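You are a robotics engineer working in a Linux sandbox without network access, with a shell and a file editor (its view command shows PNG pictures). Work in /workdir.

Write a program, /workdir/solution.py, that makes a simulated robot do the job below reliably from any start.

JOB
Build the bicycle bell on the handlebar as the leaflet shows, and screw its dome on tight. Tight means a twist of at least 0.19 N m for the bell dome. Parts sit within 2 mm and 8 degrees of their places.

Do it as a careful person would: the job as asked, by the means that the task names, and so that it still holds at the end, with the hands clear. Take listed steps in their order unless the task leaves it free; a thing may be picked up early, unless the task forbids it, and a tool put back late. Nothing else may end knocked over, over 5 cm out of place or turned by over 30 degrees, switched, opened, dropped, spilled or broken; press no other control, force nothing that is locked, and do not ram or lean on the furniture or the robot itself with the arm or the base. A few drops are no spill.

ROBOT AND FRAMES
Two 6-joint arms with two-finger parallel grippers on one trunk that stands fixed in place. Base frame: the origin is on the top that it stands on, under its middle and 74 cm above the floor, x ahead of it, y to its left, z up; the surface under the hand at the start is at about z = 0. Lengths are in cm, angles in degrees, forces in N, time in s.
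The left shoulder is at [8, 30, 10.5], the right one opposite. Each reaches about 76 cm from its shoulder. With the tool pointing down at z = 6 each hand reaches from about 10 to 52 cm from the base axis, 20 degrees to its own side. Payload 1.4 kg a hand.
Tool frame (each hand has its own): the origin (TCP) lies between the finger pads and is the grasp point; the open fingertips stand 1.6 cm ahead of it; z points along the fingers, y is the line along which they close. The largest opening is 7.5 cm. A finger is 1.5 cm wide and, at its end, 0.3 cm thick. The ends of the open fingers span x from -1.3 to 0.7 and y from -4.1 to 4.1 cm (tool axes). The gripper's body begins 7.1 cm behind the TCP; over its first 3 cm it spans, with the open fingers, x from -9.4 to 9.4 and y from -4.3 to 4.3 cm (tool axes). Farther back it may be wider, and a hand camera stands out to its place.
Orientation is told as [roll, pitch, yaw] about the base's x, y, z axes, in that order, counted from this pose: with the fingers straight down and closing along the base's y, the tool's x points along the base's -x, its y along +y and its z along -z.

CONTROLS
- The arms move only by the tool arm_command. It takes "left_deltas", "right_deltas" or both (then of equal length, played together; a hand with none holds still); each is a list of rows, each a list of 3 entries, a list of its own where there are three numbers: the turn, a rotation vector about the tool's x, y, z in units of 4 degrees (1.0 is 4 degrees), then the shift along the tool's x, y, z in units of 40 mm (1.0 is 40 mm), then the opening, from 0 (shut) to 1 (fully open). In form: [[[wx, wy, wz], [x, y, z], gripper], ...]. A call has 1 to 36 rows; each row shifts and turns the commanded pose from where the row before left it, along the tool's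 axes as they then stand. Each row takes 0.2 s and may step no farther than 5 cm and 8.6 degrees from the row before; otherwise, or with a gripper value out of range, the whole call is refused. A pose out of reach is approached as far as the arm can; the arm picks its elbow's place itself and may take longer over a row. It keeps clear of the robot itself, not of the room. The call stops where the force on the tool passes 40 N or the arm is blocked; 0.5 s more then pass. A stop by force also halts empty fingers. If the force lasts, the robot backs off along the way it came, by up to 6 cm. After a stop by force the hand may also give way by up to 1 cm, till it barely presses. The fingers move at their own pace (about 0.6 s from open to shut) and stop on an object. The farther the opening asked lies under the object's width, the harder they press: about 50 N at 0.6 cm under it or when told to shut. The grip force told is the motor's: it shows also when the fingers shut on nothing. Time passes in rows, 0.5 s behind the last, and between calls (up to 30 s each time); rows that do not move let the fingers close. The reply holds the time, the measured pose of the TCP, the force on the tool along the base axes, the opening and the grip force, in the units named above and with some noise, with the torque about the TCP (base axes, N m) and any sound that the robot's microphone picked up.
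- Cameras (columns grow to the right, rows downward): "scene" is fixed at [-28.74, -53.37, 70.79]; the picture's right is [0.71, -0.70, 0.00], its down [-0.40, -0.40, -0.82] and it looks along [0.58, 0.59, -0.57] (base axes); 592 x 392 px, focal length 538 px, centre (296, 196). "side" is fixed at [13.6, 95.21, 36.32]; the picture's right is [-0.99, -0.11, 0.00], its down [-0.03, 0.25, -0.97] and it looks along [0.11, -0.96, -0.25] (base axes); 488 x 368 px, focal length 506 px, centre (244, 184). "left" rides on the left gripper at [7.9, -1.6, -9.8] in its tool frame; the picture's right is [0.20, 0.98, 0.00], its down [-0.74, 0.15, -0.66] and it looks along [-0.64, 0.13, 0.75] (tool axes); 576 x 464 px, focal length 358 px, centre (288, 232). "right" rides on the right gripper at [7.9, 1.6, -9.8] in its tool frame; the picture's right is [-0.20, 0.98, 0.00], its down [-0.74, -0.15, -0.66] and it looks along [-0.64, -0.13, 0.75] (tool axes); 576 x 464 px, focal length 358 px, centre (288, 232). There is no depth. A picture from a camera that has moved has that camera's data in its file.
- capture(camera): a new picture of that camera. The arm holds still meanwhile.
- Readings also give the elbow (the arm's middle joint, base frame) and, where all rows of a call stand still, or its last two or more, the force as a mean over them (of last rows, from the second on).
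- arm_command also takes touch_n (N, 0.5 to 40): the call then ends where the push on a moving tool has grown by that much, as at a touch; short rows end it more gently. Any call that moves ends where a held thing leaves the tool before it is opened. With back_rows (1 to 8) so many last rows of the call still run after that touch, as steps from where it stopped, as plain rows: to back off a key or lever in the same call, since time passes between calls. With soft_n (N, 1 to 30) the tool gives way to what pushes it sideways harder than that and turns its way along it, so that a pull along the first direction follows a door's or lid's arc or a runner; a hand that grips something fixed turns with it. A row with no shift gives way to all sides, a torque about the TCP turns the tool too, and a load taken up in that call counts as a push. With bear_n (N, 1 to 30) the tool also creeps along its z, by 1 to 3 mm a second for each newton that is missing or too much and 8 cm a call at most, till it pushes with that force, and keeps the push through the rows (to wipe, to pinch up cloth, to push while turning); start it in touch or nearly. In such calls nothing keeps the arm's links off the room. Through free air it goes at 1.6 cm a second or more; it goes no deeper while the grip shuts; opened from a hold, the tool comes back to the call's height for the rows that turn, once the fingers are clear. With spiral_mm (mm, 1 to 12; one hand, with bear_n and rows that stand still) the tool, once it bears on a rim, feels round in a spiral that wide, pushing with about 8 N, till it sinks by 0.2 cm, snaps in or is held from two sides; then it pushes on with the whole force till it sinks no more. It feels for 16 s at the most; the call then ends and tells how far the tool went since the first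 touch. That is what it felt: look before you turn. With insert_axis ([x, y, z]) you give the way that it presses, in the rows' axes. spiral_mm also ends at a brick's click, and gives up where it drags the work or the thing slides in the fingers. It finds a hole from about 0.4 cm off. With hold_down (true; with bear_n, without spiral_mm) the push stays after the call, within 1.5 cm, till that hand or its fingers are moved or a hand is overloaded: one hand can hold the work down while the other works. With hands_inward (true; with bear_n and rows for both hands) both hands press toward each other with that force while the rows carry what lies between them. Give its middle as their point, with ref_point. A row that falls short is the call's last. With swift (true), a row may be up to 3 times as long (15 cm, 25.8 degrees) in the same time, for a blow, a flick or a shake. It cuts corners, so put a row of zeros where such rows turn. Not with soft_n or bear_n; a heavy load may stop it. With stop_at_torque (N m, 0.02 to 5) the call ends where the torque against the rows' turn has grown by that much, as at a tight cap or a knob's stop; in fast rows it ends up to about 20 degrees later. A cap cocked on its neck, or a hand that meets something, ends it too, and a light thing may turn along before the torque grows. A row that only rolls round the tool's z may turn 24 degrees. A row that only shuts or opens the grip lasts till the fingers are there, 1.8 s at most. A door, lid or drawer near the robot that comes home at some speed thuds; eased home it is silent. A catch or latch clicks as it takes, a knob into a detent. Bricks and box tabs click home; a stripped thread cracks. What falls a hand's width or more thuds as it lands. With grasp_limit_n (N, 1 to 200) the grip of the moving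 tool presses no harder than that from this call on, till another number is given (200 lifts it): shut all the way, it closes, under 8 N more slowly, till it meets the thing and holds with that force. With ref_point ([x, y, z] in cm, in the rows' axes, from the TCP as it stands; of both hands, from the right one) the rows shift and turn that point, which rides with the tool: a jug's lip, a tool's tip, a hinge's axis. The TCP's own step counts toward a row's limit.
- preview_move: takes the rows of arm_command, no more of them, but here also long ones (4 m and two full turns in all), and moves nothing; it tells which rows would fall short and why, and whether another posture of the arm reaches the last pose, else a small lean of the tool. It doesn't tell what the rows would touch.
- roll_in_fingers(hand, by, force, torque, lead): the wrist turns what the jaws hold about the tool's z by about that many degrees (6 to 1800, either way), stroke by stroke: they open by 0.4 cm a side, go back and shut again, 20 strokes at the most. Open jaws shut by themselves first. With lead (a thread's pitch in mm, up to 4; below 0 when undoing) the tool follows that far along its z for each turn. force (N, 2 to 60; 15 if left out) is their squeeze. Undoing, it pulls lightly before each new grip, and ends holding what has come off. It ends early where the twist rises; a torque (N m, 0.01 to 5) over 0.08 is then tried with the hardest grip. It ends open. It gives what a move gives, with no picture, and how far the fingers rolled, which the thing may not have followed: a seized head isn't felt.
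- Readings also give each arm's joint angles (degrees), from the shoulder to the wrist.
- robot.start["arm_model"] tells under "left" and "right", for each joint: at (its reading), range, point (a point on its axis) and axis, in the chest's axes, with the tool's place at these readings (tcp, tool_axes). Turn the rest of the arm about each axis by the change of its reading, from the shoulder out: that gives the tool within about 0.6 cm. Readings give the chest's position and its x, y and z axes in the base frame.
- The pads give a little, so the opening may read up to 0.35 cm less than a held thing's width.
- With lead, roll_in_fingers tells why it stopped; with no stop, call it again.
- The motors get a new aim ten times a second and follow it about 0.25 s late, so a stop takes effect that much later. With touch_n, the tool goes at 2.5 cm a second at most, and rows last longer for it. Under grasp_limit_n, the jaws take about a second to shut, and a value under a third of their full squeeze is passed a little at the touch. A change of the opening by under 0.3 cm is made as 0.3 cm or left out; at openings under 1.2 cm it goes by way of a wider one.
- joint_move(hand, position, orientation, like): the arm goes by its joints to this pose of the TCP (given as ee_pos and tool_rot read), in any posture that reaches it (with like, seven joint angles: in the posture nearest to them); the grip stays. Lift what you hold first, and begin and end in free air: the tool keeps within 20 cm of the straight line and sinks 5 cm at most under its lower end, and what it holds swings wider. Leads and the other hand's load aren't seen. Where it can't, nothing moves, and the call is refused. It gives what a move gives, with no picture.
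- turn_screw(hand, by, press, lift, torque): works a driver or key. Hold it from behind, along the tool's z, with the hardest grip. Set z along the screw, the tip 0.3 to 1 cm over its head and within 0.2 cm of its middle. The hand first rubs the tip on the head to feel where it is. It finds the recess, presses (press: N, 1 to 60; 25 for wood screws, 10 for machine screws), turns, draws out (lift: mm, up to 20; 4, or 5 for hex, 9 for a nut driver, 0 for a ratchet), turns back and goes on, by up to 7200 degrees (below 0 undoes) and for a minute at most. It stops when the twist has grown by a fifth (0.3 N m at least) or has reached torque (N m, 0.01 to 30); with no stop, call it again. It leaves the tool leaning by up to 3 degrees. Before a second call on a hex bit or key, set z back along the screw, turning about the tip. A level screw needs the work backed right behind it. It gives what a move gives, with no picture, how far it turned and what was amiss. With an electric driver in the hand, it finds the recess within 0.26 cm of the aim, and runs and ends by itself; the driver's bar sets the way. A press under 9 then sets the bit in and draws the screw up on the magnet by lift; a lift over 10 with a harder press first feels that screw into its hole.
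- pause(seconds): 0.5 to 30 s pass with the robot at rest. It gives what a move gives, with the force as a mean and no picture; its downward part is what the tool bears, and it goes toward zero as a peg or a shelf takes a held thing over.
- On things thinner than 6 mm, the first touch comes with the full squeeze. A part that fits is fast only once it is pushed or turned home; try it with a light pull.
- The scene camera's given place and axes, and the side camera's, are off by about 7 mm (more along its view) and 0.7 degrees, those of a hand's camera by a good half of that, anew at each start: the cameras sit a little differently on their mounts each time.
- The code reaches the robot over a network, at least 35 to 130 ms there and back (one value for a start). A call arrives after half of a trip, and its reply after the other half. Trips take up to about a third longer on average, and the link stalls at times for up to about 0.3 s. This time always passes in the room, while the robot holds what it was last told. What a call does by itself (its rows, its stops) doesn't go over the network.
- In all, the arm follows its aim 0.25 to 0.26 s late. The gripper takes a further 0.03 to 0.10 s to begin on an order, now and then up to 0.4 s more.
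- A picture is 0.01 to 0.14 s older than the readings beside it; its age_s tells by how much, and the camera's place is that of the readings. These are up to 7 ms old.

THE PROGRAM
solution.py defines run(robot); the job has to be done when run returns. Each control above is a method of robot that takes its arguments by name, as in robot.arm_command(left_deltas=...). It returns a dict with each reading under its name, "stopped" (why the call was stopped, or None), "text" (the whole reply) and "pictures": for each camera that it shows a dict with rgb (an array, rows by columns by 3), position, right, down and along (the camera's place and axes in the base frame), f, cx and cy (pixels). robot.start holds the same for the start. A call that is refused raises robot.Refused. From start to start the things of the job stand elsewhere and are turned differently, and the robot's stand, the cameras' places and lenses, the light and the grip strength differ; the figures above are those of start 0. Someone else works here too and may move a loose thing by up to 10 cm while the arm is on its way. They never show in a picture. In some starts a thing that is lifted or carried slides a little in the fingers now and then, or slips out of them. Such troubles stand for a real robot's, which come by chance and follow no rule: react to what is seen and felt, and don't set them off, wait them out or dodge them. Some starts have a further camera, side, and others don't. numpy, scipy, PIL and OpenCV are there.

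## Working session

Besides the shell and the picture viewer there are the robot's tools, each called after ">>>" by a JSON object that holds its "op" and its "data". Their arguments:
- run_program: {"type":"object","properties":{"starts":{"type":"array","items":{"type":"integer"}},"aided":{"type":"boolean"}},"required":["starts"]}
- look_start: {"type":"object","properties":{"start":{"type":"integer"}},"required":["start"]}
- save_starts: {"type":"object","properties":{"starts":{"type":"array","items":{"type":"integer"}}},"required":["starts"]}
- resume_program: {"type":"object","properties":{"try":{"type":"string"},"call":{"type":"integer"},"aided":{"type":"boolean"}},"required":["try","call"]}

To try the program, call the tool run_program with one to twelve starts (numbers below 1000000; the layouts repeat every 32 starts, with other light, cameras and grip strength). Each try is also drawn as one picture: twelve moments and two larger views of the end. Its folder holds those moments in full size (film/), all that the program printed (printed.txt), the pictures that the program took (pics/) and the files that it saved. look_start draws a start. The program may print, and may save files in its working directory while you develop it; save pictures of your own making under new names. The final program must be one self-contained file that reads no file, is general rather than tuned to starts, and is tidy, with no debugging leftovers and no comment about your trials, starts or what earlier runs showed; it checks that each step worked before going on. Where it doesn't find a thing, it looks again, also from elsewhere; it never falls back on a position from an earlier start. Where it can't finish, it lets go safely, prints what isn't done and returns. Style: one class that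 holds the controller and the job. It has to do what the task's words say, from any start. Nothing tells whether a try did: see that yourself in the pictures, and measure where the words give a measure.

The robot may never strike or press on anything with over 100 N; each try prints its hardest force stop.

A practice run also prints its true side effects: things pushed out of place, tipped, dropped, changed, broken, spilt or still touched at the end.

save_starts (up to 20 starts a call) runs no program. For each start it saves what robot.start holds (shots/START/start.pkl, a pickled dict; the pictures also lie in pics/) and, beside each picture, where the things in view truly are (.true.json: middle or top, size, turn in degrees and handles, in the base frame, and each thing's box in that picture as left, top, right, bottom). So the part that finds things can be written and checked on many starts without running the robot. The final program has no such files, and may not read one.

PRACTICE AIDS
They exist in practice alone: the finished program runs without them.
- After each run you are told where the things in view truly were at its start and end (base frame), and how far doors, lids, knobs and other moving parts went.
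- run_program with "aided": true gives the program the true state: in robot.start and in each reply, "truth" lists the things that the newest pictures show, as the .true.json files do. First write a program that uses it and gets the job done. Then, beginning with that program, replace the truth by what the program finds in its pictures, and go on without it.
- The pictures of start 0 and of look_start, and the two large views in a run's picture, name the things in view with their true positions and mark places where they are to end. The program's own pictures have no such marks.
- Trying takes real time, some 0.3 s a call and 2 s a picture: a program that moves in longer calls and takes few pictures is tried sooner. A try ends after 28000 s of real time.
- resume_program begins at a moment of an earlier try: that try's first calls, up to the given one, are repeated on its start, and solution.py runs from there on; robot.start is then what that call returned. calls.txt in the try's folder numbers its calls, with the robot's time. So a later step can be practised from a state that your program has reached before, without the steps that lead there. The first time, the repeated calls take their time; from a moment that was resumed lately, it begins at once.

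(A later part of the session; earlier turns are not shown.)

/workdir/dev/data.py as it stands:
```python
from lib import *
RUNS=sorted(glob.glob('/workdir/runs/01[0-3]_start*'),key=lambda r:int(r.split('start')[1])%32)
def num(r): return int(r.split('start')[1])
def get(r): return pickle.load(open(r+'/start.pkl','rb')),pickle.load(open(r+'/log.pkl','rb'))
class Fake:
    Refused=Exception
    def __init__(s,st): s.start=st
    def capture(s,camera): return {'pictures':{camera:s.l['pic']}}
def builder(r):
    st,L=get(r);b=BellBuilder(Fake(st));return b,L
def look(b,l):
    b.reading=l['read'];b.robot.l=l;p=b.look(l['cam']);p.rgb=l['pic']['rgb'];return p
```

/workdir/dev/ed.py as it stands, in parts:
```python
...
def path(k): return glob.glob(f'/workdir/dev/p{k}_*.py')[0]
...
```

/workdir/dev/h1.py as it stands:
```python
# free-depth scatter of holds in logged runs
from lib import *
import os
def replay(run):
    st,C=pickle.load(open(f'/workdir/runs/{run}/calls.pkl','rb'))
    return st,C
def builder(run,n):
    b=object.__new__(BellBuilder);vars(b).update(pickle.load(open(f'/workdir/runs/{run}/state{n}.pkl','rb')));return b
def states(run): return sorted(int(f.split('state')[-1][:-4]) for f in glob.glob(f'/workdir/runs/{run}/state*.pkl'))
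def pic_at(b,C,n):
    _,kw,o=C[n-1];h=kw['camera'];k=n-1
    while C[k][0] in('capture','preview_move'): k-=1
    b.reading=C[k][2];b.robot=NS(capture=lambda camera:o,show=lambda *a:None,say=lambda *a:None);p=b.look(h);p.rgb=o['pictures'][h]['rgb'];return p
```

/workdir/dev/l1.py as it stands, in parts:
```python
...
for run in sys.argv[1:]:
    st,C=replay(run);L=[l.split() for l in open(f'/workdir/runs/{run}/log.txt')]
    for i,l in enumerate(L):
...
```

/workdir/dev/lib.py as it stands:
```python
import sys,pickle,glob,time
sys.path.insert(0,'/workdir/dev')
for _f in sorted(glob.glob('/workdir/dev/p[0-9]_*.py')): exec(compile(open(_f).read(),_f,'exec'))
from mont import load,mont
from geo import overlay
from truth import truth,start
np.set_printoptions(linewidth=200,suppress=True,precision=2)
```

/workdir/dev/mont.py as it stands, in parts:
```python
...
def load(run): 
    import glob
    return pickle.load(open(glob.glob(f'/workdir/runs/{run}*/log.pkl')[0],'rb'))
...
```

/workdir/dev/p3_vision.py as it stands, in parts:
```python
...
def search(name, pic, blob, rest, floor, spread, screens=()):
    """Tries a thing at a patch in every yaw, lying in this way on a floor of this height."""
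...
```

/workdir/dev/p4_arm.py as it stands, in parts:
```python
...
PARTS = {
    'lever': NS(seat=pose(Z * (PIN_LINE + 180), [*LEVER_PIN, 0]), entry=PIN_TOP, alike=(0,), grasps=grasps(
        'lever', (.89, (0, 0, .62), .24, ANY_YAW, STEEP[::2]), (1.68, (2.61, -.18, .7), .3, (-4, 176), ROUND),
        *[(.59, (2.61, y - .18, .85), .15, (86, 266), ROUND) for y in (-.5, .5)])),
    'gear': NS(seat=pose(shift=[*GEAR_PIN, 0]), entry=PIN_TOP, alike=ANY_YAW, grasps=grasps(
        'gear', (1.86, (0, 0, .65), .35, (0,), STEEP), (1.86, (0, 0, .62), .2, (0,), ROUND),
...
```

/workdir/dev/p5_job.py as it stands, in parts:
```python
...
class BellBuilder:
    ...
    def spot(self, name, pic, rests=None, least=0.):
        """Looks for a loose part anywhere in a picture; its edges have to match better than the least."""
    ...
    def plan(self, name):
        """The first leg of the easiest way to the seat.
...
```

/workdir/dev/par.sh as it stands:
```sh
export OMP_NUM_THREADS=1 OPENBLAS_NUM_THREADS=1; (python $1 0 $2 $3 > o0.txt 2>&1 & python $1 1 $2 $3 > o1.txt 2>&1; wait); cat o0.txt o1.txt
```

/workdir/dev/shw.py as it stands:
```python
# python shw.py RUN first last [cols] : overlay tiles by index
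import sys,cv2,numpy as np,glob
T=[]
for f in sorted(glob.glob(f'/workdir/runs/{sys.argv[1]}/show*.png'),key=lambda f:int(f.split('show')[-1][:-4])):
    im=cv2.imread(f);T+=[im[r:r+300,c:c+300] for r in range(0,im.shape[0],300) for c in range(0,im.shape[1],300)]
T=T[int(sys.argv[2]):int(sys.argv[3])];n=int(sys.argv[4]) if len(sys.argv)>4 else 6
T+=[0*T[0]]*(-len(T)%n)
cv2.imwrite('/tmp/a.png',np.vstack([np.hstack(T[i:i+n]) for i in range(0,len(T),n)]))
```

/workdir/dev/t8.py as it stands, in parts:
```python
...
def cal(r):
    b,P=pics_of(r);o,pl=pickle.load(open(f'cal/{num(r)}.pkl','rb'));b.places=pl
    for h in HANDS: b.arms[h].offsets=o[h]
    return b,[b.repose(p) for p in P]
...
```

```bash
cd /workdir/dev; cat > t13.py <<'E'
# rest discrimination on logged hover pictures
from h1 import *
import re
for run in sorted(os.path.basename(r) for r in glob.glob('/workdir/runs/02[89]_start*'))[int(sys.argv[1])::2]:
    st,C=replay(run);S=states(run)
    for l in open(f'/workdir/runs/{run}/log.txt'):
        m=re.search(r'#(\d+) (hover|spotted) (gear|dome|striker)',l)
        if not m: continue
        n,name=int(m[1]),m[3];k=[s for s in S if s<=n]
        if not k: continue
        b=builder(run,k[-1]);out=[]
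        for a in b.arms.values(): a.drift=np.eye(4);a.held=None
        p=pic_at(b,C,n);b.say=lambda *a:out.append(a);b.places.pop(name,None)
        t=[t['tilt'] for t in C[n-1][2].get('truth',[]) if t['name'].endswith(name)]
        b.spot(name,p)
        r=[o for o in out if 'rests' in o[0]]
        print(run[-2:],n,m[2],name,t,r[-1][2] if r else None)
E
sh par.sh t13.py; cat > t12.py <<'E'
from t8 import *
for r in RUNS[int(sys.argv[1])::2]:
    if len(sys.argv)>2 and str(num(r)) not in sys.argv[2].split(','): continue
    b,P=cal(r);b.places=pickle.load(open(f'cal/places{num(r)}.pkl','rb'));out=f'{num(r):2d} '
    for a in b.arms.values(): a.drift=np.eye(4)
    def say(*a):
        global out
        out+=f"| {a[1][:2]} {a[2][0]}{'H' if a[4]==0 else '*' if a[4]>1 else ' '} {a[6]:.1f}={a[8]:.1f}+{a[9]:.1f} w{a[15]:.1f}"
    b.say=say;t=time.time()
    for n in PARTS:
        if n not in b.places: b.places[n]=b.places['bell']@PARTS[n].seat;continue
        try: b.plan(n)
        except Trouble as e: out+=f'| {n} NONE'
        b.places[n]=b.places['bell']@PARTS[n].seat
    print(out,f'{time.time()-t:.0f}s')
E
sh par.sh t12.py
```

```text
66 28 spotted gear [] [0.06 0.07 0.13 0.06 0.1  0.05 0.07 0.01 0.22 0.43 0.25 0.28 0.   0.   0.01 0.   0.   0.   0.01 0.  ]
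66 28 spotted striker [] [0.79 0.26 0.26 0.51]
66 28 spotted dome [] [0.1  0.11 0.06 0.05 0.1  0.11]
66 72 hover gear [] [0.78 0.52 0.42 0.47]
66 184 hover striker [] [0.52 0.19 0.34 0.33]
66 252 hover dome [] [0.56 0.02]
68 28 spotted gear [] [0.81 0.56 0.42 0.47]
68 28 spotted striker [] [0.11 0.15 0.17 0.17 0.13 0.13 0.17 0.12 0.15 0.18 0.24 0.14 0.14 0.15 0.24 0.13]
68 28 spotted dome [] [0.02 0.05]
67 28 spotted gear [0] [0.21 0.27 0.22 0.2  0.02 0.22 0.01 0.02 0.05 0.11 0.06 0.04]
67 28 spotted striker [0] [0.09 0.05 0.09 0.06 0.08 0.09 0.07 0.12 0.1  0.08 0.09 0.11]
67 28 spotted dome [0] [0.   0.01 0.07 0.05 0.04 0.03 0.12 0.1 ]
67 104 hover gear [0] [0.27 0.31 0.28 0.07 0.7  0.6  0.44 0.44]
67 214 hover striker [0] [0.76 0.62 0.36 0.36]
67 242 hover striker [0] [0.83 0.34 0.38 0.35]
67 289 hover dome [0] [0.32 0.11]
67 313 spotted dome [180] [0.3  0.46]
67 315 hover dome [180] [0.05 0.07 0.25 0.04 0.01 0.   0.07 0.06]
67 319 spotted dome [180] [0.31 0.52]
67 321 hover dome [180] [0.01 0.01 0.25 0.36]
67 325 spotted dome [180] [0.35 0.49]
67 327 hover dome [180] [0.14 0.32]
67 331 spotted dome [180] [0.31 0.53]
67 333 hover dome [180] [0.01 0.   0.09 0.33]
67 337 spotted dome [180] [0.26 0.53]
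67 339 hover dome [180] [0.15 0.28]
67 343 spotted dome [180] [0.31 0.52]
67 345 hover dome [180] [0.23 0.32]
67 349 spotted dome [180] [0.3  0.53]
67 353 spotted dome [180] [0.35 0.55]
67 355 hover dome [180] [0.15 0.28 0.02 0.06 0.22 0.08]
67 363 spotted dome [180] [0.37 0.43]
67 365 hover dome [180] [0.21 0.29 0.03 0.   0.15 0.24]
67 369 spotted dome [180] [0.28 0.53]
67 371 hover dome [180] [0.   0.01 0.05 0.02 0.25 0.29 0.12 0.22]
67 379 spotted dome [180] [0.34 0.55]
67 381 hover dome [180] [0.19 0.23]
67 385 spotted dome [180] [0.29 0.52]
67 387 hover dome [180] [0.01 0.01 0.22 0.36]
67 395 spotted dome [180] [0.35 0.54]
67 397 hover dome [180] [0.   0.01 0.26 0.37]
67 401 spotted dome [180] [0.3  0.54]
67 405 spotted dome [180] [0.39 0.56]
67 407 hover dome [180] [0.19 0.28 0.05 0.3 ]
67 440 hover dome [180] [0.21 0.17 0.   0.   0.   0.   0.02 0.03]
67 442 spotted dome [180] [0.33 0.63]
67 444 hover dome [180] [0.01 0.01 0.25 0.27]
67 446 spotted dome [180] [0.3  0.56]
67 448 hover dome [180] [0.01 0.01 0.15 0.27 0.09 0.11]
67 450 spotted dome [180] [0.36 0.58]
67 452 hover dome [180] [0.02 0.01 0.26 0.22]
67 456 spotted dome [180] [0.01 0.01 0.31 0.33]
67 458 hover dome [180] [0.2  0.33]
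67 464 spotted dome [180] [0.34 0.55]
67 466 hover dome [180] [0.01 0.01 0.25 0.33]
67 470 spotted dome [180] [0.02 0.03 0.32 0.33]
67 474 spotted dome [180] [0.33 0.55]
67 476 hover dome [180] [0.14 0.27]
67 478 spotted dome [180] [0.34 0.55]
67 480 hover dome [180] [0.02 0.01 0.24 0.25]
67 482 spotted dome [180] [0.29 0.54]
67 484 hover dome [180] [0.01 0.01 0.2  0.24]
67 486 spotted dome [180] [0.33 0.59]
67 488 hover dome [180] [0.28 0.53]
67 490 spotted dome [180] [0.3  0.52]
67 492 hover dome [180] [0.01 0.02 0.22 0.28]
67 494 spotted dome [180] [0.33 0.53]
67 496 hover dome [180] [0.22 0.24]
67 498 spotted dome [180] [0.28 0.53]
67 502 spotted dome [180] [0.37 0.61]
67 504 hover dome [180] [0.11 0.25 0.15 0.12 0.22 0.11]
67 506 spotted dome [180] [0.33 0.54]
67 508 hover dome [180] [0.01 0.01 0.23 0.12]
67 510 spotted dome [180] [0.28 0.55]
67 512 hover dome [180] [0.2  0.28]
67 514 spotted dome [180] [0.25 0.55]
67 516 hover dome [180] [0.15 0.43]
67 518 spotted dome [180] [0.31 0.54]
67 520 hover dome [180] [0.   0.01 0.28 0.27 0.02 0.01 0.04 0.07]
67 522 spotted dome [180] [0.35 0.6 ]
67 524 hover dome [180] [0.19 0.53]
67 532 spotted dome [180] [0.   0.01 0.37 0.59]
67 550 spotted dome [180] [0.06 0.05 0.39 0.54]
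67 552 hover dome [180] [0.23 0.18 0.2  0.26 0.01 0.01]
67 554 spotted dome [180] [0.33 0.63]
67 556 hover dome [180] [0.21 0.27 0.01 0.01]
67 558 spotted dome [180] [0.31 0.55]
67 560 hover dome [180] [0.18 0.14 0.13 0.31]
67 566 spotted dome [180] [0.33 0.61]
67 568 hover dome [180] [0.01 0.01 0.22 0.32]
67 570 spotted dome [180] [0.3  0.53]
67 572 hover dome [180] [0.01 0.01 0.22 0.21]
67 576 spotted dome [180] [0.01 0.01 0.31 0.3 ]
67 578 hover dome [180] [0.17 0.23]
67 584 spotted dome [180] [0.35 0.62]
72 28 spotted gear [0] [0.14 0.36 0.16 0.18]
72 28 spotted striker [0] [0.15 0.21 0.12 0.15 0.14 0.13 0.27 0.13]
72 28 spotted dome [0] [0.13 0.13 0.42 0.39]
72 121 hover gear [0] [0.77 0.54 0.45 0.43]
72 144 spotted gear [180] [0.69 0.43 0.74 0.8 ]
72 148 spotted gear [180] [0.7  0.45 0.58 0.73]
72 151 hover gear [180] [0.68 0.56 0.43 0.76]
72 171 spotted gear [180] [0.65 0.65 0.56 0.66]
72 173 hover gear [180] [0.65 0.47 0.39 0.74]
72 294 hover gear [] [0.66 0.53 0.43 0.75]
72 314 spotted gear [180] [0.72 0.63 0.44 0.77]
72 316 hover gear [180] [0.69 0.56 0.43 0.74]
72 338 spotted gear [180] [0.69 0.62 0.46 0.77]
72 340 hover gear [180] [0.66 0.45 0.42 0.74]
72 361 spotted gear [180] [0.7  0.62 0.44 0.78]
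72 363 hover gear [180] [0.64 0.47 0.39 0.72]
67 28 spotted gear [] [0.18 0.24 0.27 0.19 0.05 0.12 0.05 0.05]
67 28 spotted striker [] [0.08 0.09 0.11 0.12 0.09 0.05 0.09 0.02 0.06 0.07 0.04 0.13 0.06 0.07 0.1  0.11]
67 28 spotted dome [] [0.2  0.2  0.01 0.01 0.06 0.03 0.14 0.1 ]
69 30 spotted dome [] [0.59 0.21]
69 152 hover gear [] [0.72 0.65 0.47 0.42]
69 343 hover striker [] [0.79 0.37 0.37 0.38]
69 428 hover dome [] [0.59 0.11]
68 28 spotted gear [0] [0.75 0.57 0.4  0.55]
68 28 spotted striker [0] [0.12 0.17 0.14 0.19 0.15 0.16 0.25 0.11 0.12 0.13 0.17 0.14]
68 28 spotted dome [0] [0.07 0.05]
68 110 hover gear [0] [0.75 0.47 0.42 0.46]
68 514 hover striker [0] [0.72 0.3  0.41 0.31]
68 564 hover dome [0] [0.52 0.02]
74 28 spotted striker [0] [0.15 0.18 0.13 0.23 0.34 0.22 0.3  0.26 0.24 0.22 0.2  0.14 0.07 0.1  0.07 0.08]
74 28 spotted dome [0] [0.15 0.15]
74 28 spotted gear [0] [0.02 0.14 0.05 0.05]
74 145 hover gear [0] [0.78 0.42 0.41 0.49]
74 378 hover striker [0] [0.65 0.52 0.27 0.28]
74 432 hover dome [0] [0.56 0.15]
74 456 spotted dome [0] [0.55 0.2 ]
74 458 hover dome [0] [0.55 0.11]
32 | le r  0.6=0.1+0.5 w0.9| ge l  0.5=0.2+0.4 w1.9| br r  0.7=0.1+0.6 w3.5| st lH 5.2=0.1+0.1 w0.8| do r  0.3=0.1+0.2 w5.8 3s
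33 | le l* 1.7=0.1+0.1 w0.6| ge l  0.5=0.2+0.3 w1.9| br l  1.4=0.5+0.9 w3.5| st l  0.5=0.1+0.4 w4.3| do r  0.4=0.1+0.2 w5.8 6s
35 | le r  0.5=0.1+0.4 w0.9| ge r  0.8=0.4+0.4 w1.9| br r  1.2=0.7+0.6 w3.5| st l* 1.5=0.1+0.1 w4.3| do r  0.3=0.1+0.2 w5.8 3s
37 | le l  0.9=0.4+0.5 w0.9| ge r  0.5=0.2+0.3 w1.9| br r  0.9=0.2+0.7 w3.5| st r  0.3=0.1+0.2 w4.3| do r  0.3=0.1+0.2 w5.8 2s
39 | le l  0.8=0.2+0.6 w0.9| ge l  0.6=0.2+0.4 w1.9| br r  0.9=0.4+0.6 w3.5| st r* 5.6=2.9+1.3 w1.2| do r  0.3=0.1+0.2 w5.8 3s
41 | le lH 5.3=0.2+0.2 w0.6| ge l  0.7=0.2+0.5 w1.9| br r  1.2=0.7+0.6 w3.5| st l* 32.3=29.1+1.4 w4.3| do r  0.3=0.1+0.2 w5.8 7s
43 | le l  0.6=0.2+0.4 w0.9| ge l  0.4=0.1+0.3 w1.9| br l  1.7=0.8+0.9 w3.5| st l  0.6=0.2+0.4 w4.3| do r  0.4=0.1+0.3 w5.8 2s
13 | le l  0.5=0.2+0.4 w0.9| br l  1.1=0.5+0.6 w3.5| st l  0.4=0.2+0.2 w4.3| do l* 3.4=1.0+1.0 w5.8 1s
47 | le l* 1.8=0.1+0.1 w0.6| ge r  1.5=0.7+0.8 w1.9| br r  1.3=0.8+0.6 w3.5| st r  0.5=0.2+0.3 w4.3| do r  0.3=0.1+0.2 w5.8 5s
49 | le r  0.5=0.1+0.4 w0.9| ge l  1.0=0.4+0.6 w1.9| br r  2.0=1.3+0.7 w3.5| st r* 2.9=0.7+0.8 w4.3| do r  0.3=0.1+0.2 w5.8 3s
51 | le l  1.1=0.2+0.9 w0.9| br l  1.1=0.5+0.6 w3.5| st lH 5.2=0.1+0.1 w0.8| do l  0.3=0.1+0.2 w5.8 2s
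53 | le l  0.6=0.1+0.4 w0.9| ge l  0.5=0.2+0.3 w1.9| br l  1.0=0.1+0.9 w3.5| st l  1.0=0.3+0.7 w4.3| do l* 2.7=0.8+0.5 w5.8 2s
55 | le rH 5.2=0.1+0.1 w0.6| ge r  0.4=0.2+0.3 w1.9| br r  0.7=0.1+0.6 w3.5| st r  0.5=0.2+0.3 w4.3| do r  0.4=0.2+0.2 w5.8 5s
57 | le r  0.6=0.2+0.5 w0.9| ge r  0.6=0.2+0.3 w1.9| br r  1.5=0.9+0.6 w3.5| st l* 1.5=0.1+0.1 w4.3| do r  0.3=0.1+0.2 w5.8 3s
59 | le r  0.6=0.1+0.5 w0.9| ge r  0.5=0.2+0.3 w1.9| br r  0.7=0.2+0.6 w3.5| st l  1.0=0.4+0.6 w4.3| do r  0.3=0.1+0.2 w5.8 1s
61 | le r  1.5=0.9+0.6 w0.9| ge r  1.0=0.6+0.4 w1.9| br r  0.8=0.2+0.6 w3.5| st l* 1.5=0.1+0.1 w1.2| do r  0.9=0.7+0.2 w5.8 3s
63 | le l  0.8=0.2+0.6 w0.9| ge l  0.6=0.2+0.4 w1.9| br r  2.1=1.3+0.7 w3.5| st r  0.4=0.1+0.3 w4.3| do r  0.7=0.5+0.2 w5.8 1s
 0 | le r  0.6=0.2+0.5 w0.9| ge l  0.5=0.1+0.4 w1.9| br r  0.7=0.1+0.6 w3.5| st rH 5.2=0.1+0.1 w0.8| do r  0.3=0.1+0.2 w5.8 3s
34 | le r  0.5=0.1+0.4 w0.9| ge l  0.6=0.2+0.4 w1.9| br r  1.2=0.2+1.0 w3.5| st r  0.4=0.1+0.3 w4.3| do r  0.3=0.1+0.2 w5.8 1s
36 | le l  0.9=0.2+0.7 w0.9| ge l  0.5=0.1+0.4 w1.9| br r  1.4=0.8+0.6 w3.5| st l  0.8=0.3+0.6 w4.3| do r  0.4=0.1+0.2 w5.8 1s
38 | le r  0.6=0.1+0.4 w0.9| ge l* 1.6=0.1+0.1 w1.9| br r  0.8=0.2+0.6 w3.5| st r  0.6=0.3+0.3 w4.3| do r  0.4=0.2+0.2 w5.8 2s
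40 | le r  0.5=0.2+0.4 w0.9| ge l  0.5=0.2+0.4 w1.9| br r  1.6=1.0+0.6 w3.5| st l  1.4=0.7+0.7 w4.3| do r  0.3=0.1+0.2 w5.8 2s
42 | le l  0.6=0.2+0.4 w0.9| ge l  0.6=0.2+0.4 w1.9| br l* 26.7=24.1+0.7 w0.9| st l* 1.6=0.1+0.1 w1.2| do r  0.3=0.1+0.2 w5.8 4s
44 | le r  0.8=0.3+0.5 w0.9| ge l  0.6=0.2+0.4 w1.9| br r  1.2=0.6+0.6 w3.5| st l  0.9=0.3+0.6 w4.3| do r  0.3=0.1+0.2 w5.8 1s
46 | le r  0.9=0.4+0.5 w0.9| ge l  0.6=0.2+0.4 w1.9| br l  2.4=1.0+1.4 w3.5| st l* 1.6=0.1+0.1 w1.2| do r  0.3=0.1+0.2 w5.8 3s
48 | le rH 5.2=0.1+0.1 w0.6| ge r  0.7=0.3+0.4 w1.9| br r  0.7=0.2+0.6 w3.5| st l* 1.5=0.1+0.1 w4.3| do r* 4.6=1.4+1.9 w5.8 8s
50 | le l  0.8=0.2+0.6 w0.9| ge l  0.6=0.2+0.4 w1.9| br l  2.9=1.6+1.3 w3.5| st l  1.8=1.2+0.6 w4.3| do r  0.4=0.1+0.3 w5.8 2s
52 | le r  0.6=0.1+0.4 w0.9| ge l  0.5=0.1+0.4 w1.9| br r  1.5=0.9+0.6 w3.5| st r* 4.8=2.0+1.4 w4.3| do r  0.3=0.1+0.3 w5.8 3s
54 | le r  0.5=0.2+0.4 w0.9| ge l  0.5=0.1+0.4 w1.9| br l  1.5=0.2+1.3 w3.5| st l  1.0=0.3+0.6 w4.3| do r  0.3=0.1+0.2 w5.8 1s
56 | le r  0.6=0.2+0.5 w0.9| ge l  0.7=0.1+0.5 w1.9| br r  1.8=1.1+0.7 w3.5| st r* 5.5=4.0+0.2 w1.2| do r  0.3=0.1+0.2 w5.8 3s
58 | le r  1.8=0.5+1.3 w0.9| ge r  0.5=0.2+0.3 w1.9| br r  0.7=0.1+0.6 w3.5| st r  0.3=0.1+0.2 w4.3| do r  0.3=0.1+0.2 w5.8 1s
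60 | le r  0.5=0.2+0.4 w0.9| ge l  0.6=0.2+0.5 w1.9| br l  2.8=1.4+1.3 w3.5| st r  0.4=0.1+0.3 w4.3| do r  0.3=0.1+0.2 w5.8 2s
62 | le l* 1.7=0.1+0.1 w0.6| ge r  0.7=0.3+0.4 w1.9| br r  0.7=0.1+0.6 w3.5| st r  0.3=0.1+0.2 w4.3| do r  0.3=0.1+0.2 w5.8 5s
```

>>> {"op": "run_program", "data": {"starts": [41,55,32], "aided": true}}

```text
start 41: the program ran to its end; ended at 776 s after 392 calls; force stops 0; side effects: none; picture: runs/032_start41/film.png
truly, at the start (base frame, cm): thumb lever middle [37.1, -1.9, 0.7], turned -112.0 degrees; gear middle [20.8, 17.8, 2.0], turned -99.0 degrees; bridge middle [13.9, 11.3, 2.2], turned -99.0 degrees; striker middle [14.4, 24.2, 0.8], turned -88.0 degrees; bell dome middle [19.1, -0.8, 1.3], turned 41.0 degrees; bell leaflet middle [56.4, 11.0, 13.3], turned -74.0 degrees; bell parts board middle [17.3, 14.3, 1.1], turned -99.0 degrees
truly, at the end (base frame, cm): thumb lever middle [28.1, -11.8, 7.9], turned -89.0 degrees; gear middle [30.5, -9.6, 7.6], turned 109.0 degrees; bridge middle [29.8, -10.8, 8.4], turned -133.0 degrees; striker middle [14.4, 24.2, 0.8], turned -88.0 degrees; bell dome middle [19.1, -0.8, 1.3], turned 41.0 degrees; bell parts board middle [17.3, 14.3, 1.1], turned -99.0 degrees; bell leaflet middle [56.4, 11.0, 13.3], turned -74.0 degrees
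 285.0 #214 TROUBLE there is no way to take hold of the striker
 333.6 #231 TROUBLE the striker could not be measured
 378.1 #247 TROUBLE the striker could not be measured
 422.4 #263 TROUBLE the striker could not be measured
 466.9 #279 TROUBLE the striker could not be measured
 511.4 #295 TROUBLE the striker could not be measured
 553.2 #311 TROUBLE the striker could not be measured
 595.9 #327 TROUBLE the striker could not be measured
 638.9 #343 TROUBLE the striker could not be measured
 682.8 #359 TROUBLE the striker could not be measured
 726.8 #375 TROUBLE the striker could not be measured
 765.8 #389 TROUBLE there is no way to take hold of the striker
Stopped: the striker could not be put on. Not done: striker, dome.

start 55: the program ran to its end; ended at 1047 s after 803 calls; force stops 0; side effects: none; picture: runs/032_start55/film.png
truly, at the start (base frame, cm): thumb lever middle [34.0, -2.7, 1.1], turned 29.0 degrees; gear middle [21.5, 10.3, 2.0], turned -85.0 degrees; bridge middle [16.4, 2.2, 2.2], turned -85.0 degrees; striker middle [38.4, -12.2, 0.7], turned 52.0 degrees; bell dome middle [34.3, -31.5, 1.3], turned 85.0 degrees; bell leaflet middle [54.3, 10.0, 13.3], turned -92.0 degrees; bell parts board middle [18.9, 6.0, 1.1], turned -85.0 degrees
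truly, at the end (base frame, cm): thumb lever middle [28.1, -16.8, 7.9], turned -86.0 degrees; gear middle [30.5, -14.7, 7.6], turned 165.0 degrees; bridge middle [29.6, -15.5, 8.3], turned 43.0 degrees; striker middle [30.4, -16.0, 8.4], turned -90.0 degrees; bell dome middle [30.5, -16.0, 9.1], turned 143.0 degrees; bell parts board middle [18.8, 5.9, 1.1], turned -85.0 degrees; bell leaflet middle [54.3, 10.0, 13.3], turned -92.0 degrees
  90.8 #48 TROUBLE a finger has come down on something by the lever
 267.7 #167 TROUBLE the lever is not on its pin
   [212 arm_command] STOP stopped in row 7 (left hand): the held thing left the tool; the commanded pose is now the measured one []
 343.0 #212 TROUBLE stopped in row 7 (left hand): the held thing left the tool; the commanded pose is now the measured one
 521.7 #390 TROUBLE the right hand is caught on something
   [563 arm_command] STOP stopped in row 5 (right hand): the held thing left the tool; the commanded pose is now the measured one []
 700.0 #563 TROUBLE stopped in row 5 (right hand): the held thing left the tool; the commanded pose is now the measured one

start 32: the program ran to its end; ended at 689 s after 451 calls; force stops 0; side effects: none; picture: runs/032_start32/film.png
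truly, at the start (base frame, cm): thumb lever middle [39.3, -10.0, 0.7], turned 24.0 degrees; gear middle [24.2, 14.8, 2.0], turned -93.0 degrees; bridge middle [18.1, 7.6, 2.2], turned -93.0 degrees; striker middle [23.6, 0.9, 0.7], turned -114.0 degrees; bell dome middle [22.8, -19.9, 1.3], turned 95.0 degrees; bell leaflet middle [50.0, 27.8, 13.3], turned -89.0 degrees; bell parts board middle [21.0, 10.9, 1.1], turned -93.0 degrees
truly, at the end (base frame, cm): thumb lever middle [28.1, -6.8, 7.9], turned -89.0 degrees; gear middle [30.5, -4.7, 7.6], turned -94.0 degrees; bridge middle [29.5, -5.5, 8.3], turned 44.0 degrees; striker middle [30.5, -6.0, 8.4], turned 90.0 degrees; bell dome middle [30.5, -6.0, 9.1], turned -106.0 degrees; bell leaflet middle [50.0, 27.8, 13.3], turned -89.0 degrees; bell parts board middle [21.0, 11.0, 1.1], turned -92.0 degrees; blue plug middle [20.2, 75.0, 0.8], turned 0.0 degrees
   [201 arm_command] STOP stopped in row 1 (right hand): the held thing left the tool; the commanded pose is now the measured one []
 303.0 #219 TROUBLE the striker is no longer where it was
```

```bash
cd /workdir/runs; grep -v "rests\|anchor" 032_start55/log.txt | cut -c1-200 | sed 's/  */ /g' | head -120
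```

```text
 25.5 #15 tight route [-0.53 -0.53 -0.53 -0.53 -0.86 -3.09]
 32.1 #16 tight route [-0.69 -0.69 -0.69 -0.69 -0.85 -3.35]
 52.8 #28 spotted lever 0.75 0.62 [88.11 27.68 41.68 33.25 -2.85 0.73]
 52.8 #28 spotted striker 0.58 0.92 [ 0.97 1.51 -126.82 38.11 -12.02 0.06]
 52.8 #28 spotted gear 0.77 1.0 [ 0.27 -0.16 1.55 22.05 10.19 1.6 ]
 52.8 #28 spotted bridge 0.9 1.0 [-1.23 -0.65 94.68 16.79 2.18 2.09]
 63.1 #30 spotted dome 0.41 0.86 [ 4.93 0.63 8.79 34.57 -31.44 -0.5 ]
 63.1 #30 plan lever right stop 0 total 5.18 efforts 0.11 0.11 pick [ 1.89 -0.8 -45.9 35.26 -0.88 2.6 ] put [ 1.89 -0.8 -45.9 35.26 -0.88 2.6 ] w 0.59
 73.7 #32 hover lever [ 0.41 0.44 3.42 -4.3 2.85 -0.03 -0.01 0.03] 0.96 [ 0.25 -0.58 -9.11 0.51 -0.28 0.01]
 83.7 #41 lower bears [-0.02 -0.01 -0.03 0.04 -0.04 0.58] 0.34 4.1
 84.4 #42 touch [ 0.5 -1. -0.16] 0.58 drift [-0.04 -0.01 -0.22 0.09 -0.01 -0.66]
 88.0 #45 close lever [0.42 0.43] 0.75 [ 0.04 0.23 0.85 0.14 -0.39 0. ]
 88.0 #45 true TRUE dz 0.29 free 0.41 tilt 90
 89.9 #47 lower bears [-0.62 0.24 0.21 0.05 -0.19 -1.17] 0.22 4.7
 90.8 #48 TROUBLE a finger has come down on something by the lever
 133.4 #66 spotted lever 0.63 0.87 [84.95 26.13 19.92 33.16 -2.25 1.18]
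 133.4 #66 plan lever left stop 0 total 5.34 efforts 0.27 0.27 pick [-13.86 -6.09 -59.39 35.95 -1.4 2.79] put [-13.86 -6.09 -59.39 35.95 -1.4 2.79] w 0.59
 148.6 #69 hover lever [ 0.68 0.69 -0.13 0.31 -0.29 -0.01 0.02 0.04] 0.92 [ 0.01 0.25 -1.43 0.06 -0.23 0.05]
 157.3 #76 lower bears [ 0.49 0.57 0.08 -0.03 0.03 0.04] 0.49 4.0
 158.2 #77 touch [ 0.5 -1. -0.96] 0.04 drift [ 0.04 -0. 0.27 -0.06 -0.17 -0.16]
 161.7 #80 close lever [0.64 0.64] 0.92 [-0.02 0.03 0.24 0.21 -0.03 0. ]
 161.7 #80 true TRUE dz 0.15 free 0.14 tilt 90
 167.6 #87 lower free [-0.32 -0.06 0.16 0.03 0.05 0.02]
 168.6 #88 grip 0.49 56.4
 168.6 #88 off [ 0. -0.04 -0. 0.08 -0. -0.01]
 170.2 #90 hold lever [0.66 0.67] [ 0.14 0.96 -0.79 -0.05 -0.04 -0. ] TRUE dz 0.19 free 0.14 tilt 90
 170.2 #90 meeting 111 2.72 [27.56 3.09 10.44] ('left', array([-0.1, -0.7, -0.7]), array([ 0.3, 0.7, -0.7])) ('right', array([ 0.4, 0.7, -0.6]), array([ 0.8, -0.6, -0.2])) 0.89
 174.1 #92 hold lever [0.63 0.63] [ 0.06 -0.58 0.82 0.03 -0.01 0. ] TRUE dz -0.07 free 0.01 tilt 59
 174.1 #92 tight route [-2.06 -2.06 -2.06 -2.06 -0.91 -2.56]
 182.2 #95 partner 0.48 0.95 [ 0.41 0.48 -0.24 -0.18 -0.42 0.09]
 182.2 #95 offered [0.3 0.6] 0.85 [ 1.77 0.84 2.8 0.1 1.12 -0.28]
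 185.0 #98 partner 0.49 0.97 [-0.38 -1.22 -2.87 -0.14 -0.91 0.29]
 185.0 #98 offered [0.39 0.49] 0.79 [-0.1 0.31 2.41 -0.02 0.81 -0.17]
 189.2 #103 grip 0.8 55.6
 200.6 #108 hold lever [0.06 0.06] [ 0.01 0.35 4.58 -0.13 0.03 -0. ] TRUE dz 0.42 free 0.42 tilt 3
 200.6 #108 moved? 0.55 [-2.79 1.72 21.53 -0.05 -0.52 -0.69]
 205.0 #112 lower bears [-0.18 0.03 -0.08 -0.02 -0.03 -0.47] 0.42 4.0
 208.4 #115 plan lever right stop 1 total 0.54 efforts 0.09 0.45 pick [-0. -0. 38.23 19.21 -7.97 1.98] put [ 0. 0. -77.75 28.67 -16.58 9.28] w 0.89
 213.2 #117 hover lever [ 0.77 0.77 0.92 -0.28 0.13 -0.01 -0. 0.03] 0.94 [ 0.35 -0.33 -2.06 -0.14 0.27 0.08]
 220.6 #123 lower bears [-0.09 -0.11 0.18 -0.03 -0.04 -0.2 ] 0.18 3.9
 221.4 #124 touch [ 0. 0. -0.38] -0.2 drift [ 0. 0. 0. 0. 0. -0.08]
 222.8 #126 close lever [0.65 0.67] 0.79 [ 0.26 0.36 0.62 -0.21 -0.02 -0. ]
 222.8 #126 true TRUE dz 0.04 free -0.22 tilt 0
 227.9 #132 lower free [-0.14 0.16 -0.21 -0. -0.02 0.02]
 228.9 #133 grip 0.72 56.0
 228.9 #133 off [-0. -0.09 0. -0.03 0. -0.09]
 235.9 #137 hold lever [0.38 0.41] [-0.2 1.32 0.37 -0.05 0.02 0. ] TRUE dz -0.16 free -0.55 tilt 0
 235.9 #137 moved? 0.56 [ 2.85 -6.33 3.59 -0.44 -0.06 0.56]
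 235.9 #137 line up 3.3 [ 6.61 -1.7 3.77 0.19 0.49 0.28]
 238.0 #139 hold lever [0.55 0.56] [ 0.15 0.04 0.64 0.03 0.02 -0. ] TRUE dz 0.39 free 0.09 tilt 7
 238.0 #139 line up 3.3 [0.25 0.09 0.43 0.06 0.18 0.07]
 242.9 #145 hold lever [0.54 0.56] [ 0.05 0.41 0.83 0.01 0. -0. ] TRUE dz 0.39 free 0.12 tilt 7
 242.9 #145 line up 1.68 [-0.5 -0.01 1.12 -0.1 0.03 -0.09]
 246.6 #150 hold lever [0.55 0.56] [ 0.04 0.14 0.24 -0. -0.01 -0. ] TRUE dz 0.46 free 0.13 tilt 6
 246.6 #150 line up 1.68 [0.17 0.06 0.09 0.02 0.05 0.02]
 251.8 #156 lower bears [-0.02 0.31 -0.09 -0.01 -0.06 -0.71] 0.37 3.9
 252.7 #158 hold lever [0.55 0.54] [-0.07 0.13 0.64 0.01 -0. -0. ] TRUE dz 0.37 free 0.12 tilt 6
 252.7 #158 home? [-0.25 0.02 0.48 -0.02 -0.02 -0.76]
 255.8 #161 inspect lever 0.0 0.83 [ 0.51 -1.06 78.93 -0. -0.01 0.59]
 261.1 #163 inspect lever 0.01 1.0 [ 0.52 -0.47 61.82 -0. -0. 0.73]
 264.4 #165 inspect lever 0.0 1.0 [-2.13 2.85 -3.21 0.01 0.01 1.43]
 267.7 #167 inspect lever 0.0 1.0 [-0.49 -0.7 63.36 -0.01 0. 0.7 ]
 267.7 #167 TROUBLE the lever is not on its pin
 270.5 #170 inspect lever 0.0 1.0 [-0.51 -0.66 63.54 -0.01 0. 0.72]
 274.9 #172 inspect lever 0.01 1.0 [ 0.06 -0.09 21.42 -0. 0. 1.16]
 278.2 #174 inspect lever 0.0 1.0 [-0.01 1.3 -6.04 0.01 -0.01 1.45]
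 282.3 #176 inspect lever 0.01 0.69 [-0.34 -0.37 44.07 -0. 0. -0.1 ]
 286.7 #178 spotted lever 0.68 1.0 [-173.43 35.65 -22.24 19.85 -13.65 0.97]
 286.7 #178 plan lever right stop 0 total 5.25 efforts 0.19 0.19 pick [ -2.58 1.62 161.13 22.34 -14.43 2. ] put [ -2.58 1.62 161.13 22.34 -14.43 2. ] w 1.68
 297.6 #180 hover lever [ 0.54 0.55 1.91 -1.8 -0.1 0.08 -0.04 0.15] 1.0 [-0.01 -0.86 -0.46 0.18 -0.23 0.13]
 304.7 #186 lower bears [ 0. 0.16 0.22 -0.07 -0.08 0.13] 0.25 3.7
 305.4 #187 touch [ 0. 0. -0.36] 0.13 drift [ 0. 0. 0. 0. 0. -0.13]
 306.8 #189 close lever [0.6 0.6] 1.0 [ 0.03 -0.06 0.78 -0.14 0.04 0. ]
 306.8 #189 true TRUE dz -0.41 free 0.05 tilt 167
 311.1 #194 lower free [ 0.31 -0.29 -0.18 0.07 -0.03 -0.01]
 312.1 #195 grip 1.6 44.7
 312.1 #195 off [ 0. 0.18 0. 0.05 -0. 0.02]
 313.7 #197 hold lever [0.45 0.45] [-0.04 0.42 0.33 -0.09 -0.01 0. ] TRUE dz -0.41 free -0.27 tilt 167
 313.7 #197 meeting 6 4.97 [32.54 0.87 18.62] ('right', array([-0.2, 0.9, -0.4]), array([-0.7, 0.2, 0.7])) ('left', array([ 0.1, -1. , 0. ]), array([-0.6, -0.1, -0.8])) 0.89
 322.1 #199 hold lever [0.54 0.55] [ 0.02 0.06 0.24 0.05 -0.01 -0. ] TRUE dz -0.16 free -0.03 tilt 106
 329.4 #203 partner 0.59 0.84 [ 0.25 -0.36 2.65 0.28 -0.25 0.31]
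 329.4 #203 offered [0.64 0.68] 0.94 [-0.08 0.54 -1.13 0.11 -0.05 -0.45]
 331.1 #205 partner 0.59 0.75 [ 0.08 -0.4 0.83 -0.04 0.1 0.03]
 331.1 #205 offered [0.59 0.6 ] 0.91 [-0.52 0.44 -0.45 0.02 -0.1 -0.03]
 333.7 #208 grip 0.72 55.8
 340.9 #211 tight route [-3.25 -3.2 -2.79 -1.4 -0.52 -2.08]
 [212 arm_command] STOP stopped in row 7 (left hand): the held thing left the tool; the commanded pose is now the measured one []
 343.0 #212 TROUBLE stopped in row 7 (left hand): the held thing left the tool; the commanded pose is now the measured one
 361.8 #222 spotted lever 0.83 1.0 [ 0.12 0.18 98.66 24.41 25.91 0.2 ]
 361.8 #222 plan lever left stop 6 total 1.71 efforts 0.08 0.1 pick [-0. 0. 4.66 24.74 28.75 2.3 ] put [ 0. 0. 26. 18.34 -5.87 2.3 ] w 0.59
 369.4 #224 hover lever [ 0.73 0.74 -0.46 -0.05 -0.22 0.03 -0. -0.06] 1.0 [-0.33 0.03 -0.47 -0.21 -0.2 -0.08]
 376.6 #230 lower bears [ 0.08 0.1 0.05 -0.03 0.05 -0.14] 0.15 4.9
 377.4 #231 touch [ 0. 0. -0.7] -0.14 drift [0. 0. 0. 0. 0. 0.08]
 378.8 #233 close lever [0.69 0.7 ] 1.0 [-0. -0.05 -0.04 -0.06 -0.09 -0. ]
 378.8 #233 true TRUE dz 0.02 free -0.16 tilt 0
 383.0 #238 lower free [-0.01 -0.16 0.11 0.05 0. -0.03]
 384.0 #239 grip 0.46 55.7
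 384.0 #239 off [ 0. -0.16 -0. -0.03 -0. 0. ]
 389.4 #242 hold lever [0.73 0.72] [-0.04 -0.13 0.18 -0. 0.04 0. ] TRUE dz -0.47 free -0.10 tilt 0
 394.0 #247 lower bears [-0.05 0.07 0.05 -0.06 0.09 -0.45] 0.38 4.2
 397.6 #250 plan lever right stop 1 total 0.53 efforts 0.09 0.44 pick [ 0. -0. 44.95 19.06 -8.52 1.98] put [ -0. 0. 147.25 28.6 -16.49 9.28] w 0.89
 405.9 #253 hover lever [ 0.77 0.77 0.77 -0.67 0.1 -0.01 -0.01 0.03] 1.0 [ 0.35 -0.05 0.54 -0.07 0.22 0.07]
 413.2 #259 lower bears [-0.06 -0.02 -0.11 -0.02 -0.01 -0.21] 0.45 4.9
 414.0 #260 touch [ 0. 0. -0.38] -0.21 drift [ 0. 0. 0. 0. 0. -0.07]
 415.4 #262 close lever [0.59 0.59] 0.92 [-0.02 0.1 -0.39 -0.04 -0.23 -0.01]
 415.4 #262 true TRUE dz 0.03 free -0.18 tilt 0
 420.4 #268 lower free [ 0.14 -0. -0.01 0.04 -0.01 0.09]
 421.4 #269 grip 0.72 55.6
 421.4 #269 off [-0. 0. 0. -0.02 -0. -0.09]
 428.9 #273 hold lever [0.27 0.38] [-5.16 6.16 -1.92 0.01 -0.01 0. ] TRUE dz -0.23 free -0.37 tilt 1
 428.9 #273 moved? 0.53 [-1.56 4.83 0.33 -0.26 -0.01 0.36]
 428.9 #273 line up 3.3 [ 3.75 3.93 0.39 0.37 -0.15 0.22]
 431.0 #275 hold lever [0.54 0.54] [ 0.03 0.37 0.14 0. -0. 0. ] TRUE dz 0.18 free -0.02 tilt 5
 431.0 #275 line up 3.3 [ 0.13 1.01 0.02 -0.03 -0.02 0.06]
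 433.6 #278 hold lever [0.52 0.52] [-0.04 0.4 0.07 -0. -0. 0. ] TRUE dz 0.12 free -0.27 tilt 6
 433.6 #278 line up 1.68 [ 0.45 0.11 0.1 0.09 0.03 -0.02]
 435.6 #281 hold lever [0.51 0.51] [-0.01 0.42 0.11 -0. 0. 0. ] TRUE dz 0.17 free -0.07 tilt 6
 435.6 #281 line up 1.68 [ 0.15 0.46 -0.13 -0.05 -0.02 0.04]
 440.1 #286 lower bears [-0.16 -0.05 -0.04 0.03 -0.03 -0.92] 0.38 4.5
 440.9 #288 hold lever [0.49 0.49] [ 0.01 -0.09 0.11 -0. 0. 0. ] TRUE dz 0.12 free -0.38 tilt 7
```

```bash
cd /workdir/dev; python shw.py 032_start55 0 30
```

```text
(no output)
```

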